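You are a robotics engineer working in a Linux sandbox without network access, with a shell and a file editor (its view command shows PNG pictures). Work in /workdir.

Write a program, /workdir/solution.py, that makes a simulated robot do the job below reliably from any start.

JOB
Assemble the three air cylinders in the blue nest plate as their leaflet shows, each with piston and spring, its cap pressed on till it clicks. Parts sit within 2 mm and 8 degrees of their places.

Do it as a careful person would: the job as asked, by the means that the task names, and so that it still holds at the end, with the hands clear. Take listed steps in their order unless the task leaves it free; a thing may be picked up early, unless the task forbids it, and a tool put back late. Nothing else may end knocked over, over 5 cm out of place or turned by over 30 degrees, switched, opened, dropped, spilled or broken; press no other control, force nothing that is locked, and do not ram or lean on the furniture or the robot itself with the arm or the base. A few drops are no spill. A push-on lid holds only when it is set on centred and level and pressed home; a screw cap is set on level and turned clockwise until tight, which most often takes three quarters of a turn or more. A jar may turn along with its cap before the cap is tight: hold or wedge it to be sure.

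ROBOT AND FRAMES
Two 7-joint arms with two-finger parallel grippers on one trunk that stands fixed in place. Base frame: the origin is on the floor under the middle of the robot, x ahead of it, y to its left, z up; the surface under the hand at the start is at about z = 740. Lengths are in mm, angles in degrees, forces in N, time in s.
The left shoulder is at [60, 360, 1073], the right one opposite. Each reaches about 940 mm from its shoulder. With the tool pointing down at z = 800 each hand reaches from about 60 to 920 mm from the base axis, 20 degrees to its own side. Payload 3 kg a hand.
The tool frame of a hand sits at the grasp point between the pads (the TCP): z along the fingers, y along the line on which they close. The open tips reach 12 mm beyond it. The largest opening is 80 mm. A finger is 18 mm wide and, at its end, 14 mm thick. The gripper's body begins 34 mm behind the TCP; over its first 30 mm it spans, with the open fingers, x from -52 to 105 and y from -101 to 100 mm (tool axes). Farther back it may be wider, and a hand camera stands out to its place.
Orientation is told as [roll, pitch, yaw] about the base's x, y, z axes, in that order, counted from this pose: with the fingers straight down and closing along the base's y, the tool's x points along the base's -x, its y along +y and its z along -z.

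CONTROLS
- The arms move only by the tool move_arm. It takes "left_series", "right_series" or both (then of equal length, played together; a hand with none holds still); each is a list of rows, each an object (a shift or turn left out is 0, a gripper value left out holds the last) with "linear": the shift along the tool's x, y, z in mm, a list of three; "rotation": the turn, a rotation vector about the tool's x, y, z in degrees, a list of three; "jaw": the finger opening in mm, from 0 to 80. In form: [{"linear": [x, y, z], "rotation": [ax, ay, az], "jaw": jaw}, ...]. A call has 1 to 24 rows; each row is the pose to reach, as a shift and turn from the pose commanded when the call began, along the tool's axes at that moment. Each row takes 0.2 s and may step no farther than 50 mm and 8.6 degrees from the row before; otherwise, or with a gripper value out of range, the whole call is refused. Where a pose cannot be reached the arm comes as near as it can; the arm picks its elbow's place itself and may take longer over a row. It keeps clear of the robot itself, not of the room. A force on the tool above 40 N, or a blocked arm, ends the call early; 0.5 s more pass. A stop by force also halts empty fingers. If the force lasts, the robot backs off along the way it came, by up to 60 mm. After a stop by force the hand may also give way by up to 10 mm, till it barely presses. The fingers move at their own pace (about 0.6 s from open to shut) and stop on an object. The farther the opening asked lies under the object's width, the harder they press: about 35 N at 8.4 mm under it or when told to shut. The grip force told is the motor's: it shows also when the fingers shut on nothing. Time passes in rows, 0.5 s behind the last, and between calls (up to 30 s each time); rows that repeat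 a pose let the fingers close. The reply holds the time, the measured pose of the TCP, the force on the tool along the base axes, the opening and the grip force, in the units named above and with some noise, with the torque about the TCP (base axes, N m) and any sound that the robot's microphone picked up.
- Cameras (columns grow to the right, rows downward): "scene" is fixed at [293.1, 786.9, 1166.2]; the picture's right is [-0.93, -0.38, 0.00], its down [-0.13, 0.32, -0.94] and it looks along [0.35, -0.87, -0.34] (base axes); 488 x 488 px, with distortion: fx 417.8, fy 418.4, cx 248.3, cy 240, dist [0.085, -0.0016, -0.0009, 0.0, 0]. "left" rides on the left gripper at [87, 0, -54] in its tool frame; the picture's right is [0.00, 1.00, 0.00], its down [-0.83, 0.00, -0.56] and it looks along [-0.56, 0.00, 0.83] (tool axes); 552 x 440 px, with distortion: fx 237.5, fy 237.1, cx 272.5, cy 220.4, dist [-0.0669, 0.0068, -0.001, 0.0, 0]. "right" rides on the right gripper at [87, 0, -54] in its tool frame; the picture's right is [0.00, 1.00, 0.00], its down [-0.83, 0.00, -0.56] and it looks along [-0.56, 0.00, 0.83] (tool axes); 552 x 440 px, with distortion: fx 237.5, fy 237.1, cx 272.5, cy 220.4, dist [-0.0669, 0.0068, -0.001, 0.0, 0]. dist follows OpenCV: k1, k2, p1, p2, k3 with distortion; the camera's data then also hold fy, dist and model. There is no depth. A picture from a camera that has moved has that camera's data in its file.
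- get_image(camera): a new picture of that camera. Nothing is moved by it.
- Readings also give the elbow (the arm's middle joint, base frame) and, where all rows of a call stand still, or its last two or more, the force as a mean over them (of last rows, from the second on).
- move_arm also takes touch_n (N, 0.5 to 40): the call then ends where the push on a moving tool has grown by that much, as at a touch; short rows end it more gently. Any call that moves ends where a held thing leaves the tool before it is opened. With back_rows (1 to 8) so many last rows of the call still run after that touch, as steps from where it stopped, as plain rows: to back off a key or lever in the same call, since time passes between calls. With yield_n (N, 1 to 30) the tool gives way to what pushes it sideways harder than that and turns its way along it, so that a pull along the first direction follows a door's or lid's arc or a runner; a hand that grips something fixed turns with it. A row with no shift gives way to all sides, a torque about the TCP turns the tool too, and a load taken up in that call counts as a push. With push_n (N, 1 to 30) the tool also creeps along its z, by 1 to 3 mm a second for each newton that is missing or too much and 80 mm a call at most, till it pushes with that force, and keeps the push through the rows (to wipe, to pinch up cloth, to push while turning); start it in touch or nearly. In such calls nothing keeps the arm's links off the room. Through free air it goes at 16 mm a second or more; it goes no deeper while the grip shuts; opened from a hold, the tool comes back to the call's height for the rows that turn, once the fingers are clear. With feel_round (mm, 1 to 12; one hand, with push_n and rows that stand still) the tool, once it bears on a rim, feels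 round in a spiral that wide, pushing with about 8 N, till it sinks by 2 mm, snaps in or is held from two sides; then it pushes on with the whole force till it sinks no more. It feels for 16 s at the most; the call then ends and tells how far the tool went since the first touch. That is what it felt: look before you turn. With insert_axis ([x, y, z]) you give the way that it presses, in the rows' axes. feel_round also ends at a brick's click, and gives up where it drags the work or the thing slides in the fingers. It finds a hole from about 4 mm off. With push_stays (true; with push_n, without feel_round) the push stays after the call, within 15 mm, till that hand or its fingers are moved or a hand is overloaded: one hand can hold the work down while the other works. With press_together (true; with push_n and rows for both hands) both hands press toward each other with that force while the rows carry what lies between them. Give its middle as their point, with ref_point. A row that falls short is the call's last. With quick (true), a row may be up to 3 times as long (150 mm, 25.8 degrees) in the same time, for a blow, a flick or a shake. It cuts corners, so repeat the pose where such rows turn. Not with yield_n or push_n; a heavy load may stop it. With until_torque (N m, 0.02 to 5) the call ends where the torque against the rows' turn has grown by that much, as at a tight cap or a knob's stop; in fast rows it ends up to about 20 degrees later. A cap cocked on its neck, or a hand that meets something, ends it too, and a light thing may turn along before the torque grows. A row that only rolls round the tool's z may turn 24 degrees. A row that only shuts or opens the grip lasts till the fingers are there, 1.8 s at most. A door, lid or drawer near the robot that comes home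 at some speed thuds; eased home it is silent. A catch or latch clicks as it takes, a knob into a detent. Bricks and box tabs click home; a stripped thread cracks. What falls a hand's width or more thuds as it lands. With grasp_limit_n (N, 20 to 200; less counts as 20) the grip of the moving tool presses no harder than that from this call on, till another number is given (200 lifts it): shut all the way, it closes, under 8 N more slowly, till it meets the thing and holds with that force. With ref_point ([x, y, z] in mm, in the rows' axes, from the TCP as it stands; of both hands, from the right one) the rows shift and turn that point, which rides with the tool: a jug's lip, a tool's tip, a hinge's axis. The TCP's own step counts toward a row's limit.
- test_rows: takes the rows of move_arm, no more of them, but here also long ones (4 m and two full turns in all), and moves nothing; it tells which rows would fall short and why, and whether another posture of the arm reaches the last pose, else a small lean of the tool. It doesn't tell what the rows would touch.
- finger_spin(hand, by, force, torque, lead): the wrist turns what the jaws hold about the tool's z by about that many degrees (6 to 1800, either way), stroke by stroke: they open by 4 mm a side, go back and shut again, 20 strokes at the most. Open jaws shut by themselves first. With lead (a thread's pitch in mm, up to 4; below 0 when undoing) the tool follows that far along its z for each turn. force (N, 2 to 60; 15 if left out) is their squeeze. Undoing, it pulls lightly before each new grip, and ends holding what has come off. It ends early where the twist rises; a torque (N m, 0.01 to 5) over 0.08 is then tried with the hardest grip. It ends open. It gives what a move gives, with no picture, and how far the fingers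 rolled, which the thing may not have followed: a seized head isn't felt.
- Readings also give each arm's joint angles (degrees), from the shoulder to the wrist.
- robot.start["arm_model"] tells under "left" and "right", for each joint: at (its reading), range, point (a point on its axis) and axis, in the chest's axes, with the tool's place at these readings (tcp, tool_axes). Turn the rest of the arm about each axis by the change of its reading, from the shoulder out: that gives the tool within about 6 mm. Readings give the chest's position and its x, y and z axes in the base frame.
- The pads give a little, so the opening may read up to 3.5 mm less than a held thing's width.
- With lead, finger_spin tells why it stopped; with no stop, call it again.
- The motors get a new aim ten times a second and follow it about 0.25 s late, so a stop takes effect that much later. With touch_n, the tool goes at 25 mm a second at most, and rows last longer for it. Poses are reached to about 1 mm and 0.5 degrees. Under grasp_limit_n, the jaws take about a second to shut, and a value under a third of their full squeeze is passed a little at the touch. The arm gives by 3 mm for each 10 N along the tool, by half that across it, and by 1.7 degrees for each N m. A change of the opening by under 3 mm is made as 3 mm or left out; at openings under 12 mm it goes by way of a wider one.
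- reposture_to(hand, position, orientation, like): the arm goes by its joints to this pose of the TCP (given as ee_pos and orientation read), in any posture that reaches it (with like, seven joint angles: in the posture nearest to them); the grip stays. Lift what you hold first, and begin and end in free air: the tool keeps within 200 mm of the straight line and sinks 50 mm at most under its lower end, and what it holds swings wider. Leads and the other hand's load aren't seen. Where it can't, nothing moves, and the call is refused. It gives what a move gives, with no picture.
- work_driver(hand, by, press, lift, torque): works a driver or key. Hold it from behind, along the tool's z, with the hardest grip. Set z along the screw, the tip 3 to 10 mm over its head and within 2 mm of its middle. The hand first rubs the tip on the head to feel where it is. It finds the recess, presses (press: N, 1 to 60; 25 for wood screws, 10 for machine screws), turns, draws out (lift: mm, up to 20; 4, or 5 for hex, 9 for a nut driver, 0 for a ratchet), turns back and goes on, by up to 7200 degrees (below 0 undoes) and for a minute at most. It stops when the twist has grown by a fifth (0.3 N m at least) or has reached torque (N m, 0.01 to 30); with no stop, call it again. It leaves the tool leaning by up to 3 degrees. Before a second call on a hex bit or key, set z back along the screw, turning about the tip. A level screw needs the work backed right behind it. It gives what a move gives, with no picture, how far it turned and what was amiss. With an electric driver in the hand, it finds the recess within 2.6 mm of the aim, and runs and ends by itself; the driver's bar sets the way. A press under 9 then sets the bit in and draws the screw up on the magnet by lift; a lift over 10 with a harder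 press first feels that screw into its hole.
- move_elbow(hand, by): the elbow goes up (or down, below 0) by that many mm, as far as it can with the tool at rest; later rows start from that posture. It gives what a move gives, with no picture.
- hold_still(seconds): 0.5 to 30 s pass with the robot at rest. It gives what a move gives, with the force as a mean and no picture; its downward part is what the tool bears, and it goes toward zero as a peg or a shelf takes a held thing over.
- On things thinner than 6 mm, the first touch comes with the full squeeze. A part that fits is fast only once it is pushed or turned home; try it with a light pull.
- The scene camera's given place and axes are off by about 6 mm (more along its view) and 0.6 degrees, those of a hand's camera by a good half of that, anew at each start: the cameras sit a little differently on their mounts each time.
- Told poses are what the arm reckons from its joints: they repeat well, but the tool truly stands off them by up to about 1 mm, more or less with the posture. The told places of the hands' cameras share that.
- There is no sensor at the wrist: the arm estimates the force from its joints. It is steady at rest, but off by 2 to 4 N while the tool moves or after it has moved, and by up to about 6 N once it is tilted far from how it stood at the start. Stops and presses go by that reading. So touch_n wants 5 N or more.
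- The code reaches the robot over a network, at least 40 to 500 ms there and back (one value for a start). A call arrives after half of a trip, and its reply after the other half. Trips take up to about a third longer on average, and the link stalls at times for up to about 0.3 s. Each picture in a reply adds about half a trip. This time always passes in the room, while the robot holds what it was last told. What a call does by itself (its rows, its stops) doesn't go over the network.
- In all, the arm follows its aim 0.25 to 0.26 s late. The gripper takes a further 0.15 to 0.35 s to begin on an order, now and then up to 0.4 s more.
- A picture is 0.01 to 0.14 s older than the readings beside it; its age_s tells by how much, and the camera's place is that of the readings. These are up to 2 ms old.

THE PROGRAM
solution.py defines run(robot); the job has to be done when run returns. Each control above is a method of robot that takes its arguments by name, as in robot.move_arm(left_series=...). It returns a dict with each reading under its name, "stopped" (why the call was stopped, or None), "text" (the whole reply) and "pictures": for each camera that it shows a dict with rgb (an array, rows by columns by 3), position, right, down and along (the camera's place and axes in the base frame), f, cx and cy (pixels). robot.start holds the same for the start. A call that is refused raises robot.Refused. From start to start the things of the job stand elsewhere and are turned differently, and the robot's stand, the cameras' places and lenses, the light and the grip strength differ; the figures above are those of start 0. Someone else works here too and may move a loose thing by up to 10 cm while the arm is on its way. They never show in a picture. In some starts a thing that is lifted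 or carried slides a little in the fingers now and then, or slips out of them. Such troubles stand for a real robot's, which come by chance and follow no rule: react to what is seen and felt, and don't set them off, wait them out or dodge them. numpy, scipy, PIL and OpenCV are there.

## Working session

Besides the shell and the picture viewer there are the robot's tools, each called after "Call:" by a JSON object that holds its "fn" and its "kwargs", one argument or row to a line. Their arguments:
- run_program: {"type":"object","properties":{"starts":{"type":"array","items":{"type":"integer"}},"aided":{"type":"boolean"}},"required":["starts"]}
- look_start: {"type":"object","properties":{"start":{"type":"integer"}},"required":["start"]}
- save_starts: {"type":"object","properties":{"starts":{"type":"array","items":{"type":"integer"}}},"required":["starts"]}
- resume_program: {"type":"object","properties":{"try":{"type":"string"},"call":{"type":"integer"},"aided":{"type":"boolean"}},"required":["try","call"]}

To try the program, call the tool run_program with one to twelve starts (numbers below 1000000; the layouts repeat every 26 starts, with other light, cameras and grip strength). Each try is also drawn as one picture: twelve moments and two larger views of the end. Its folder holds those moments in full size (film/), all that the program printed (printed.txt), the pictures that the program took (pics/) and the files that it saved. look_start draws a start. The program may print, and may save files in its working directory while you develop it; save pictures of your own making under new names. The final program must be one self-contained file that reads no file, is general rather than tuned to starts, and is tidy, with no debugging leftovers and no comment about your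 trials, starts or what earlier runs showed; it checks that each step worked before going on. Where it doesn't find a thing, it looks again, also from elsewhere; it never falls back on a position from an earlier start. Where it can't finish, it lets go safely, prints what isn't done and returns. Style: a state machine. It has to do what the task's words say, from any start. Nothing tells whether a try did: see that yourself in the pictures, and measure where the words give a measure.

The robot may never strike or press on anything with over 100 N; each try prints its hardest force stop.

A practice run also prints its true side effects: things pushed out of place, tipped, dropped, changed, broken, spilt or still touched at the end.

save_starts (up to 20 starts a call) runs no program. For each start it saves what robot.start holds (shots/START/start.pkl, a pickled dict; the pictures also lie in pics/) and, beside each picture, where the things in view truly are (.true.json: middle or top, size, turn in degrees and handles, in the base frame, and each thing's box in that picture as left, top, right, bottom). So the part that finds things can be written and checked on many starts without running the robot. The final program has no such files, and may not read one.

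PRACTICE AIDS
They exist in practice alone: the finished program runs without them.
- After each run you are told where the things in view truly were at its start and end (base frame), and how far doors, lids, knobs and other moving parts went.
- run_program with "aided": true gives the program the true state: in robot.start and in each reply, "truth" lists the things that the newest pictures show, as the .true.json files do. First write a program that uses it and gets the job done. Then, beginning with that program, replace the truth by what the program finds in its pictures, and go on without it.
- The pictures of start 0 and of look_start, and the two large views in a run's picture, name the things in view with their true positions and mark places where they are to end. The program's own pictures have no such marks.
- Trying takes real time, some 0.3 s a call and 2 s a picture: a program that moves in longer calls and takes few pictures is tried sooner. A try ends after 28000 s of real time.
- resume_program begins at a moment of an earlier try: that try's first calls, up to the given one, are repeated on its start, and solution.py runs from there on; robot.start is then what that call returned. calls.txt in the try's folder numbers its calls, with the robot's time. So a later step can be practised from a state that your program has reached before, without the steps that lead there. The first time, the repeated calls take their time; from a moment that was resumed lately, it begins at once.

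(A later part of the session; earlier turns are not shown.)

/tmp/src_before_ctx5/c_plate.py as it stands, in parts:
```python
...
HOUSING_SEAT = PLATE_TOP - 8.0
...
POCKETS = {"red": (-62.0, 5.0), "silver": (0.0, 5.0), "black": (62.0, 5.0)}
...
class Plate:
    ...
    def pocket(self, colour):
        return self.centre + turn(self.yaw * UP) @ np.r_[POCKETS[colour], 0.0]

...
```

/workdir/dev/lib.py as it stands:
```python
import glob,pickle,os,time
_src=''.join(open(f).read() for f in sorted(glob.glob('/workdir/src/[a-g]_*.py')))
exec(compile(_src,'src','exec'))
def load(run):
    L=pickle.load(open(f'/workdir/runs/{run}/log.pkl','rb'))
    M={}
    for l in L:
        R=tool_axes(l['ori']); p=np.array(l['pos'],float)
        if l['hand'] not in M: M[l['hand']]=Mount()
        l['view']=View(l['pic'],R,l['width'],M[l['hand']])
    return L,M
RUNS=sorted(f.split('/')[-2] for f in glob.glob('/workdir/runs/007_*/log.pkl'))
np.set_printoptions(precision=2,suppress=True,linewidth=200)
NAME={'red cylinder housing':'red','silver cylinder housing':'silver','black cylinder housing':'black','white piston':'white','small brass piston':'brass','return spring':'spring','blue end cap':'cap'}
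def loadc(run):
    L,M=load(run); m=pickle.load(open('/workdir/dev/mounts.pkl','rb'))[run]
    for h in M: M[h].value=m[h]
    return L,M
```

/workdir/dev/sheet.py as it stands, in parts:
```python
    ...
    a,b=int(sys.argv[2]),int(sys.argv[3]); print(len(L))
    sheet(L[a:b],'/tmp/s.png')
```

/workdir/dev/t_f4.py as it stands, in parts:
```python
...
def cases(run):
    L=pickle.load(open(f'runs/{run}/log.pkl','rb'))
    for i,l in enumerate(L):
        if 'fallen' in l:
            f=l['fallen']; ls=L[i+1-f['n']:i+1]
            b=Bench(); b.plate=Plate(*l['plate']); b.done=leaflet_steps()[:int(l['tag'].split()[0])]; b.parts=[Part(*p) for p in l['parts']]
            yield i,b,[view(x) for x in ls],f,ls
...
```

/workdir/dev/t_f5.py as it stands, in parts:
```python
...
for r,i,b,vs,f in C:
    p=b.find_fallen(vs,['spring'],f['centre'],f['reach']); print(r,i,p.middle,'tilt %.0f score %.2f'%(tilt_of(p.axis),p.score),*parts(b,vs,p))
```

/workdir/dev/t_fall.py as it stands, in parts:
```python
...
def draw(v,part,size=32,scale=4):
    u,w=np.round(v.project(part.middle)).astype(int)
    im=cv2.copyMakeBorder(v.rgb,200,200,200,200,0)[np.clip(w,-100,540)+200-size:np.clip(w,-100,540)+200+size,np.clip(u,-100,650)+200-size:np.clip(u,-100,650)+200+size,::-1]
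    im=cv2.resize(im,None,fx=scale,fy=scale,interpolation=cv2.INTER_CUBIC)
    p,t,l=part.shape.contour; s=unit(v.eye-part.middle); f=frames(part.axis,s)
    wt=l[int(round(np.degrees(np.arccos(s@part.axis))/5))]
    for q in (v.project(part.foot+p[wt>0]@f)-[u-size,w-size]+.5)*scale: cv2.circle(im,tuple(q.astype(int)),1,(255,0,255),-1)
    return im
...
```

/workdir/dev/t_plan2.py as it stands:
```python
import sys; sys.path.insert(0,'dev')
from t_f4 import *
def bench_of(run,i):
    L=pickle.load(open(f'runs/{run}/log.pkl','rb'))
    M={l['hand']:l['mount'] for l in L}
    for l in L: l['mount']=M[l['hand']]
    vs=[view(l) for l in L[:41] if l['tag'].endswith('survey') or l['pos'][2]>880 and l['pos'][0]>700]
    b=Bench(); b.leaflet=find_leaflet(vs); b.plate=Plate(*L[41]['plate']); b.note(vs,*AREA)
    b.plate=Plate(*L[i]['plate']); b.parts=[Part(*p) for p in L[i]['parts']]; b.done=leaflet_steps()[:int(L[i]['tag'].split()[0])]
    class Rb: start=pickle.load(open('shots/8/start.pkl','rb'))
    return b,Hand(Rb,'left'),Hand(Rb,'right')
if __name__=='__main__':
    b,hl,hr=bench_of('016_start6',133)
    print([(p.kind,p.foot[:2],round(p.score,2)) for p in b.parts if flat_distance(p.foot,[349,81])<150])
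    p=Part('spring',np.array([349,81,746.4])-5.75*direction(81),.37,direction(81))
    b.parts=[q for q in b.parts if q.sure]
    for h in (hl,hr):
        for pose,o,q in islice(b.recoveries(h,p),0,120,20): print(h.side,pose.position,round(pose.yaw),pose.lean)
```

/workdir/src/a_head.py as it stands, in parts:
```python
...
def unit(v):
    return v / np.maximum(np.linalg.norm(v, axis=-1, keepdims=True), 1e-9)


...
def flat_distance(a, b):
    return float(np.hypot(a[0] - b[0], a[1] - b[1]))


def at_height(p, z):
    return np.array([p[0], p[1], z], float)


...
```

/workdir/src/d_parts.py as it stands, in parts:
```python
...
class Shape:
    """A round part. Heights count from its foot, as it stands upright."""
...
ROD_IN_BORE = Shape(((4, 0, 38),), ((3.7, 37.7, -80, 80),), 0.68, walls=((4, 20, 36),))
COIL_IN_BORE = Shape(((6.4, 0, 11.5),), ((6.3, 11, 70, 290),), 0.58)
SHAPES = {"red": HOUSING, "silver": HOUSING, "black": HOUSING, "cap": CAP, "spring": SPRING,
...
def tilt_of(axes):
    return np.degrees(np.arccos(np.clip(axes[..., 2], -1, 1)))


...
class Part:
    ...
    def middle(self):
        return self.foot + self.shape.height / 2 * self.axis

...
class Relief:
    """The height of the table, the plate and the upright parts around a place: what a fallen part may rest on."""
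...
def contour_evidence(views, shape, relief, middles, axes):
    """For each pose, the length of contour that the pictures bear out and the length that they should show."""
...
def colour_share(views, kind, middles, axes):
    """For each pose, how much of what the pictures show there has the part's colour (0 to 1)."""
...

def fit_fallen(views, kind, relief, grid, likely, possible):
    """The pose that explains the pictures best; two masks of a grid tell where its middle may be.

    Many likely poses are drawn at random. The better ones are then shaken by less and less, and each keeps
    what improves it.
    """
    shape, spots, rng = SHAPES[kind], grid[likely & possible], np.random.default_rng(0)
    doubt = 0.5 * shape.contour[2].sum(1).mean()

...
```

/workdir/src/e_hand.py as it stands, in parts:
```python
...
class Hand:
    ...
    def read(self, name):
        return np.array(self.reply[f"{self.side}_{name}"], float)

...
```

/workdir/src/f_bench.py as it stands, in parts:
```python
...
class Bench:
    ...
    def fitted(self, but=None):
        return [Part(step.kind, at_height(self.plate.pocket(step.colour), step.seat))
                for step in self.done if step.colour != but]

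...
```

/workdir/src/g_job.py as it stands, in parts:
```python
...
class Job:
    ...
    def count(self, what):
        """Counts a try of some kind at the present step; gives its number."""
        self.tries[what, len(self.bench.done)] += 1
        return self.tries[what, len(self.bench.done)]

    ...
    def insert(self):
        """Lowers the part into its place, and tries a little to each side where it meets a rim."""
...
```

Call:
{"fn": "resume_program", "kwargs": {
  "try": "021_start45",
  "call": 648,
  "aided": true
}}

```text
start 45: the program ran to its end; ended at 1103 s after 36 calls; force stops 0; side effects: none; picture: runs/022_start45/film.png
truly, at the start (base frame, mm): blue nest plate middle [637.0, -48.0, 749.0], turned -118.0 degrees; red cylinder housing middle [482.0, 170.0, 752.0], turned 78.0 degrees; white piston middle [604.0, 103.0, 759.0], turned -156.0 degrees; return spring middle [782.0, -135.0, 746.0], turned -104.0 degrees; silver cylinder housing middle [470.0, 297.0, 752.0], turned -86.0 degrees; white piston middle [468.0, -212.0, 759.0], turned -134.0 degrees; return spring middle [374.0, -139.0, 746.0], turned 35.0 degrees; black cylinder housing middle [663.0, 115.0, 752.0], turned -40.0 degrees; small brass piston middle [753.0, -64.0, 759.0], turned 115.0 degrees; return spring middle [524.0, 8.0, 746.0], turned -143.0 degrees; blue end cap middle [552.0, 239.0, 746.0], turned -67.0 degrees; blue end cap middle [764.0, -7.0, 746.0], turned -74.0 degrees; blue end cap middle [618.0, 200.0, 746.0], turned 88.0 degrees; pressure gauge middle [713.0, 405.0, 764.0], turned -90.0 degrees; solenoid coil middle [592.0, 406.0, 754.0], turned -85.0 degrees; yellow coil cap middle [648.0, 405.0, 747.0], turned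 90.0 degrees
truly, at the end (base frame, mm): blue nest plate middle [636.0, -48.0, 749.0], turned -118.0 degrees; red cylinder housing middle [670.0, 4.0, 762.0], turned 71.0 degrees; white piston middle [640.0, -50.0, 772.0], turned -113.0 degrees; return spring middle [612.0, -105.0, 765.0], turned -87.0 degrees; silver cylinder housing middle [640.0, -50.0, 762.0], turned -151.0 degrees; white piston middle [670.0, 4.0, 772.0], turned -178.0 degrees; black cylinder housing middle [612.0, -104.0, 762.0], turned -87.0 degrees; small brass piston middle [612.0, -105.0, 772.0], turned 108.0 degrees; return spring middle [640.0, -50.0, 765.0], turned -154.0 degrees; blue end cap middle [670.0, 4.0, 779.0], turned -123.0 degrees; blue end cap middle [612.0, -104.0, 779.0], turned -116.0 degrees; blue end cap middle [640.0, -50.0, 779.0], turned 29.0 degrees; air cylinder leaflet middle [908.0, 25.0, 873.0], turned -88.0 degrees; badge box middle [958.0, -340.0, 765.0], turned -88.0 degrees
0.5, -1.7, -0.1] 15.4  []
   push 12 [671.3   3.1 797.1] [-0.8, -0.3, 0.6] 15.4 stopped in row 11 (left hand): []
     back [670.3   3.5 798.1] [-0.4, -1.6, -0.4] 15.4  []
   push 18 [671.1   3.  797.1] [-0.3, -0.4, 0.7] 15.4 stopped in row 13 (left hand): []
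     back [670.9   3.  798.5] [-0.5, -0.5, -0.5] 15.4  []
   push 24 [671.2   3.  797.3] [-0.9, -0.6, 1.5] 15.4 stopped in row 17 (left hand): []
     back [670.7   3.3 798.5] [-0.2, -0.8, -0.1] 15.4  []
   push 30 [671.4   3.  797.2] [-1.0, 0.8, 1.9] 15.4 stopped in row 19 (left hand): []
     back [670.8   3.4 798.2] [-1.3, -0.5, -1.1] 15.4  []
   push 38 [671.4   2.9 797. ] [-8.8, 5.7, 28.3] 15.4  []
     back [671.4   2.9 797. ] [-8.1, 5.2, 26.7] 15.4  []
after red [('red cyli', [670.0, 4.0, 762.0], [750.0, 775.0], 0), ('silver c', [641.0, -50.0, 762.0], [750.0, 775.0], 0), ('black cy', [612.0, -104.0, 762.0], [750.0, 775.0], 0), ('blue end', [670.0, 4.0, 779.0], [773.0, 784.0], 0), ('blue end', [612.0, -104.0, 779.0], [773.0, 784.0], 0), ('blue end', [641.0, -50.0, 779.0], [773.0, 784.0], 0)]
   gripped [640.7 -49.6 789.7] [1.0, -0.3, 1.2] 38.2  []
   lifted [640.6 -49.5 794. ] [0.4, -1.6, -1.4] 38.2  []
lifted [('red cyli', [670.0, 4.0, 762.0], [750.0, 775.0], 0), ('silver c', [640.0, -50.0, 767.0], [754.0, 780.0], 1), ('black cy', [612.0, -104.0, 762.0], [750.0, 775.0], 0), ('blue end', [670.0, 4.0, 779.0], [773.0, 784.0], 0), ('blue end', [612.0, -104.0, 779.0], [773.0, 784.0], 0), ('blue end', [640.0, -50.0, 783.0], [777.0, 789.0], 1)]
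   push 6 [640.9 -50.1 789.7] [-0.9, -0.3, -0.4] 38.2 stopped in row 9 (left hand):  []
     back [640.5 -49.6 790.6] [1.7, -1.6, -1.7] 38.2  []
   push 12 [640.8 -50.2 789.9] [-0.5, 0.8, 0.3] 38.2 stopped in row 9 (left hand):  []
     back [640.6 -49.7 790.5] [-0.6, -1.1, -1.2] 38.2  []
   push 18 [641.2 -50.5 789.8] [0.3, -0.5, 0.1] 38.2 stopped in row 13 (left hand): []
     back [640.8 -49.6 789.8] [-0.6, -1.2, -0.8] 38.2  []
   push 24 [641.2 -50.5 789.5] [0.1, -0.2, 3.9] 38.2 stopped in row 15 (left hand): []
     back [640.7 -50.  789.5] [2.8, -1.1, 1.4] 38.2  []
   opened [640.2 -49.9 789.9] [-0.5, -0.6, -0.1] 52.2  []
end [('red cyli', [670.0, 4.0, 762.0], [750.0, 775.0], 0), ('silver c', [640.0, -50.0, 762.0], [750.0, 775.0], 0), ('black cy', [612.0, -104.0, 762.0], [750.0, 775.0], 0), ('blue end', [670.0, 4.0, 779.0], [773.0, 784.0], 0), ('blue end', [612.0, -104.0, 779.0], [773.0, 784.0], 0), ('blue end', [640.0, -50.0, 779.0], [773.0, 784.0], 0)]
```

```bash
cd /workdir; python3 - <<'E'
def sub(f,a,b,n=1):
    s=open(f).read(); assert s.count(a)>=1,(f,a); assert n==0 or s.count(a)==n,(f,a,s.count(a)); open(f,'w').write(s.replace(a,b))
g='src/g_job.py'; f='src/f_bench.py'; d='src/d_parts.py'
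sub(d,'''COIL_IN_BORE = Shape(''','''ROD_END = Shape(((4, 16, 38),), (), 0.5)
COIL_IN_BORE = Shape(''')
sub(d,'''def fit_fallen(views''','''def fit_wedged_piston(views, kind, relief, floor):
    """The piston that leans in a bore, found by its rod alone; None if there is none."""
    rng = np.random.default_rng(0)
    best, spread = np.array([0.0, 0.0, 2.5, 0.0, 0.0]), np.array([1.0, 1.0, 1.5, 0.45, 0.45])
    for narrowing in ((1, 1, 1, 1, 1), (1, 1, 1, 0.15, 0.15), (0.4, 0.4, 0.4, 0.05, 0.05)):
        poses = best + spread * narrowing * rng.normal(size=(4000, 5))
        feet, axes = floor + poses[:, :3], unit(np.c_[poses[:, 3:], np.ones(len(poses))])
        borne, shown = contour_evidence(views, ROD_END, relief, feet + ROD_END.height / 2 * axes, axes)
        scores = borne / (shown + 20) - 0.005 * np.sum(poses[:, :2] ** 2, 1)
        k = np.argmax(scores)
        best = poses[k]
    return Part(kind, feet[k], scores[k], axes[k]) if scores[k] > ROD_END.likely else None


def fit_fallen(views''')
E
cat > dev/t_w.py <<'E'
import sys; sys.path.insert(0,'dev')
from t_plan2 import *
import lib,dataclasses
lib.ROD_END=dataclasses.replace(lib.ROD_END,likely=-1)
rows=[]
for run in sys.argv[1:]:
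    for i,b,vs,f,ls in cases(run):
        n=len(b.done)
        if not 3<=n<6 or i>160: continue
        for c in list(POCKETS)[n-3:]:
            p=at_height(b.plate.pocket(c),HOUSING_SEAT+3)
            if flat_distance(p,f['centre'])>f['reach']: continue
            rel=Relief(f['centre'],b.plate,b.fitted())
            t0=time.time(); q=fit_wedged_piston(vs,'white',rel,p)
            tr={(tuple(t['centre']),t['tilt']) for l in ls for t in l['truth'] or [] if 'piston' in t['name'] and flat_distance(t['centre'],p)<40}
            print(run,i,c,'off %.0f'%flat_distance(p,f['centre']),q.middle.round(1),'foot',(q.foot-p).round(1),'tilt %.0f score %.2f'%(tilt_of(q.axis),q.score),'col %.2f'%colour_share(vs,'white',q.middle[None],q.axis[None])[0],tr,'%.1fs'%(time.time()-t0))
            if tr and len(rows)<6 and f['reach']>20: rows.append(np.hstack([draw(v,q,50,3) for v in (vs*4)[:4]]))
cv2.imwrite('/tmp/s.png',np.vstack(rows))
E
python3 dev/t_w.py 021_start36 021_start37 021_start48 021_start45 018_start12 018_start20 018_start16 015_start12 018_start2 | sed 's/_start/_/; s/\.0\([,)]\)/\1/g' | cut -c1-170
```

```text
021_36 71 red off 0 [557.  168.5 773.1] foot [-0.1  1.5  1.6] tilt 14 score 0.65 col 0.58 {((557, 168, 774), 16)} 0.3s
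021_36 71 silver off 62 [565.8 117.7 772. ] foot [ 0.8 -2.2  2.9] tilt 32 score 0.24 col 0.52 set() 0.2s
021_36 79 red off 62 [556.8 168.3 773.5] foot [-0.2  1.8  2.2] tilt 15 score 0.56 col 0.42 {((557, 168, 774), 16)} 0.3s
021_36 79 silver off 0 [559.3 112.  773.7] foot [-0.3  0.1  4. ] tilt 28 score 0.12 col 0.29 set() 0.2s
021_36 79 black off 62 [578.   54.6 771.7] foot [ 1.6 -0.3  0.8] tilt 20 score 0.20 col 0.00 set() 0.2s
021_36 83 silver off 62 [561.9 106.2 772.8] foot [1.3 0.3 3.2] tilt 29 score 0.24 col 0.49 set() 0.3s
021_36 83 black off 0 [575.   50.9 772.7] foot [0.1 0.5 1.4] tilt 16 score 0.16 col 0.00 set() 0.2s
021_37 67 red off 0 [576.   37.5 773.7] foot [ 1.5 -1.   3.2] tilt 23 score 0.73 col 0.77 {((575, 38, 774), 21)} 0.3s
021_37 67 silver off 62 [566.8  94.3 772.2] foot [1.1 0.2 2.4] tilt 28 score 0.17 col 0.78 set() 0.2s
021_37 71 red off 62 [575.7  37.3 773.8] foot [ 1.  -1.2  3.2] tilt 23 score 0.73 col 0.71 {((575, 38, 774), 21)} 0.3s
021_37 71 silver off 0 [576.2 102.8 774.3] foot [-0.  -0.8  3.9] tilt 23 score 0.15 col 0.85 set() 0.2s
021_37 71 black off 62 [565.  152.9 772.9] foot [1.4 0.9 2.4] tilt 23 score 0.18 col 0.00 set() 0.2s
021_37 75 silver off 62 [571.1 103.9 771.4] foot [-0.2 -1.5  2.1] tilt 30 score 0.20 col 0.83 set() 0.3s
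021_37 75 black off 0 [565.4 161.4 771. ] foot [-1.   1.4 -0.8] tilt 8 score 0.23 col 0.00 set() 0.2s
021_48 67 red off 0 [573.9 -36.5 774. ] foot [1.6 0.6 4.7] tilt 31 score 0.70 col 0.77 {((574, -37, 774), 32)} 0.2s
021_48 67 silver off 62 [581.4  19.3 773.6] foot [0.6 2.1 4.4] tilt 31 score 0.23 col 0.52 set() 0.2s
021_48 71 red off 62 [573.6 -36.4 774.1] foot [1.8 0.3 5.1] tilt 33 score 0.70 col 0.75 {((574, -37, 774), 32)} 0.3s
021_48 71 silver off 0 [582.4  28.8 766.7] foot [-0.1  0.4 -5.1] tilt 9 score 0.22 col 0.90 set() 0.2s
021_48 71 black off 62 [581.7  85.4 771.9] foot [1.  1.7 1.7] tilt 25 score 0.14 col 0.00 set() 0.2s
021_48 75 silver off 62 [578.5  30.9 771.3] foot [-0.8  0.2  0.6] tilt 21 score 0.20 col 0.75 set() 0.3s
021_48 75 black off 0 [584.1  89.5 768.1] foot [-0.1 -0.2 -3.6] tilt 10 score 0.19 col 0.00 set() 0.2s
021_45 67 red off 0 [678.1   9.7 774.2] foot [-0.6  0.1  4.6] tilt 29 score 0.59 col 0.77 {((677, 9, 774), 32)} 0.3s
021_45 67 silver off 62 [639.9 -42.2 771.4] foot [ 0.2 -1.7  2.2] tilt 31 score 0.23 col 0.69 set() 0.2s
021_45 71 red off 7 [677.5   9.1 773.3] foot [-1.  -0.8  3.6] tilt 29 score 0.61 col 0.75 {((677, 9, 774), 32)} 0.3s
021_45 91 silver off 1 [647.9 -53.2 772.6] foot [-0.6  1.3  2.3] tilt 24 score 0.50 col 0.79 {((647, -53, 774), 29)} 0.3s
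021_45 91 black off 62 [614.1 -98.3 773.6] foot [-0.7  0.7  2.6] tilt 19 score 0.14 col 0.00 set() 0.2s
021_45 95 silver off 62 [648.2 -53.3 772.6] foot [-0.2  0.8  2.2] tilt 23 score 0.44 col 0.62 {((647, -53, 774), 29)} 0.3s
021_45 95 black off 0 [ 609.7 -106.7  767.7] foot [-0.5 -0.9 -4.2] tilt 8 score 0.19 col 0.00 set() 0.2s
021_45 99 silver off 62 [647.8 -52.8 773.4] foot [-1.1  0.8  3. ] tilt 24 score 0.49 col 0.81 {((647, -53, 774), 29)} 0.3s
021_45 147 silver off 0 [647.9 -53.2 772.7] foot [-0.2  1.2  2.4] tilt 25 score 0.49 col 0.83 {((647, -53, 774), 29)} 0.3s
021_45 147 black off 62 [ 614.6 -100.   772.6] foot [-0.4  0.6  1.2] tilt 14 score 0.13 col 0.00 set() 0.2s
021_45 151 silver off 7 [648.2 -53.2 774. ] foot [-1.2  1.8  4.5] tilt 30 score 0.51 col 0.73 {((647, -53, 774), 29)} 0.3s
018_12 96 red off 3 [536.9  17.9 771. ] foot [-1.6 -0.9 -0. ] tilt 18 score 0.10 col 0.00 {((571, -9, 777), 0)} 0.3s
018_12 96 silver off 59 [533.5  73.5 771.3] foot [0.2 0.4 1.5] tilt 28 score 0.17 col 0.68 set() 0.2s
018_12 100 red off 62 [538.6  21.2 774.9] foot [ 1.9 -1.   5.6] tilt 31 score 0.22 col 0.00 {((571, -9, 777), 0)} 0.3s
018_12 100 silver off 0 [541.2  77.8 767.9] foot [ 2.1  1.2 -3.8] tilt 10 score 0.20 col 0.71 set() 0.2s
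018_12 100 black off 62 [543.7 133.2 769.5] foot [ 1.   0.8 -1.8] tilt 15 score 0.19 col 0.00 set() 0.2s
018_12 104 silver off 62 [538.6  82.6 770.8] foot [ 1.3 -0.4  1.1] tilt 29 score 0.23 col 0.56 set() 0.2s
018_12 104 black off 0 [540.7 138.8 767.4] foot [-0.3 -0.4 -4.4] tilt 9 score 0.22 col 0.00 set() 0.2s
018_20 87 red off 59 [544.2 187.8 770.2] foot [ 0.2 -1.  -0.2] tilt 24 score 0.14 col 0.00 set() 0.2s
015_12 71 red off 62 [538.5  21.3 775.3] foot [ 2.2 -1.1  6.1] tilt 32 score 0.21 col 0.00 set() 0.2s
015_12 71 silver off 0 [540.7  76.7 767.4] foot [ 1.2 -0.8 -4.3] tilt 9 score 0.23 col 0.69 set() 0.2s
015_12 71 black off 62 [544.2 133.9 766.1] foot [ 1.  -1.4 -5.8] tilt 6 score 0.17 col 0.00 set() 0.2s
015_12 75 black off 3 [538.9 135.9 770.5] foot [-0.6  0.8 -1. ] tilt 13 score 0.20 col 0.00 set() 0.2s
015_12 79 silver off 62 [538.8  81.6 771. ] foot [ 2.  -1.2  1.2] tilt 28 score 0.24 col 0.48 set() 0.3s
015_12 79 black off 0 [541.9 139.9 766.8] foot [-0.4 -0.8 -4.9] tilt 11 score 0.17 col 0.00 set() 0.2s
015_12 83 silver off 8 [540.8  77.1 768.8] foot [ 0.3 -1.  -3. ] tilt 9 score 0.32 col 0.56 set() 0.3s
```

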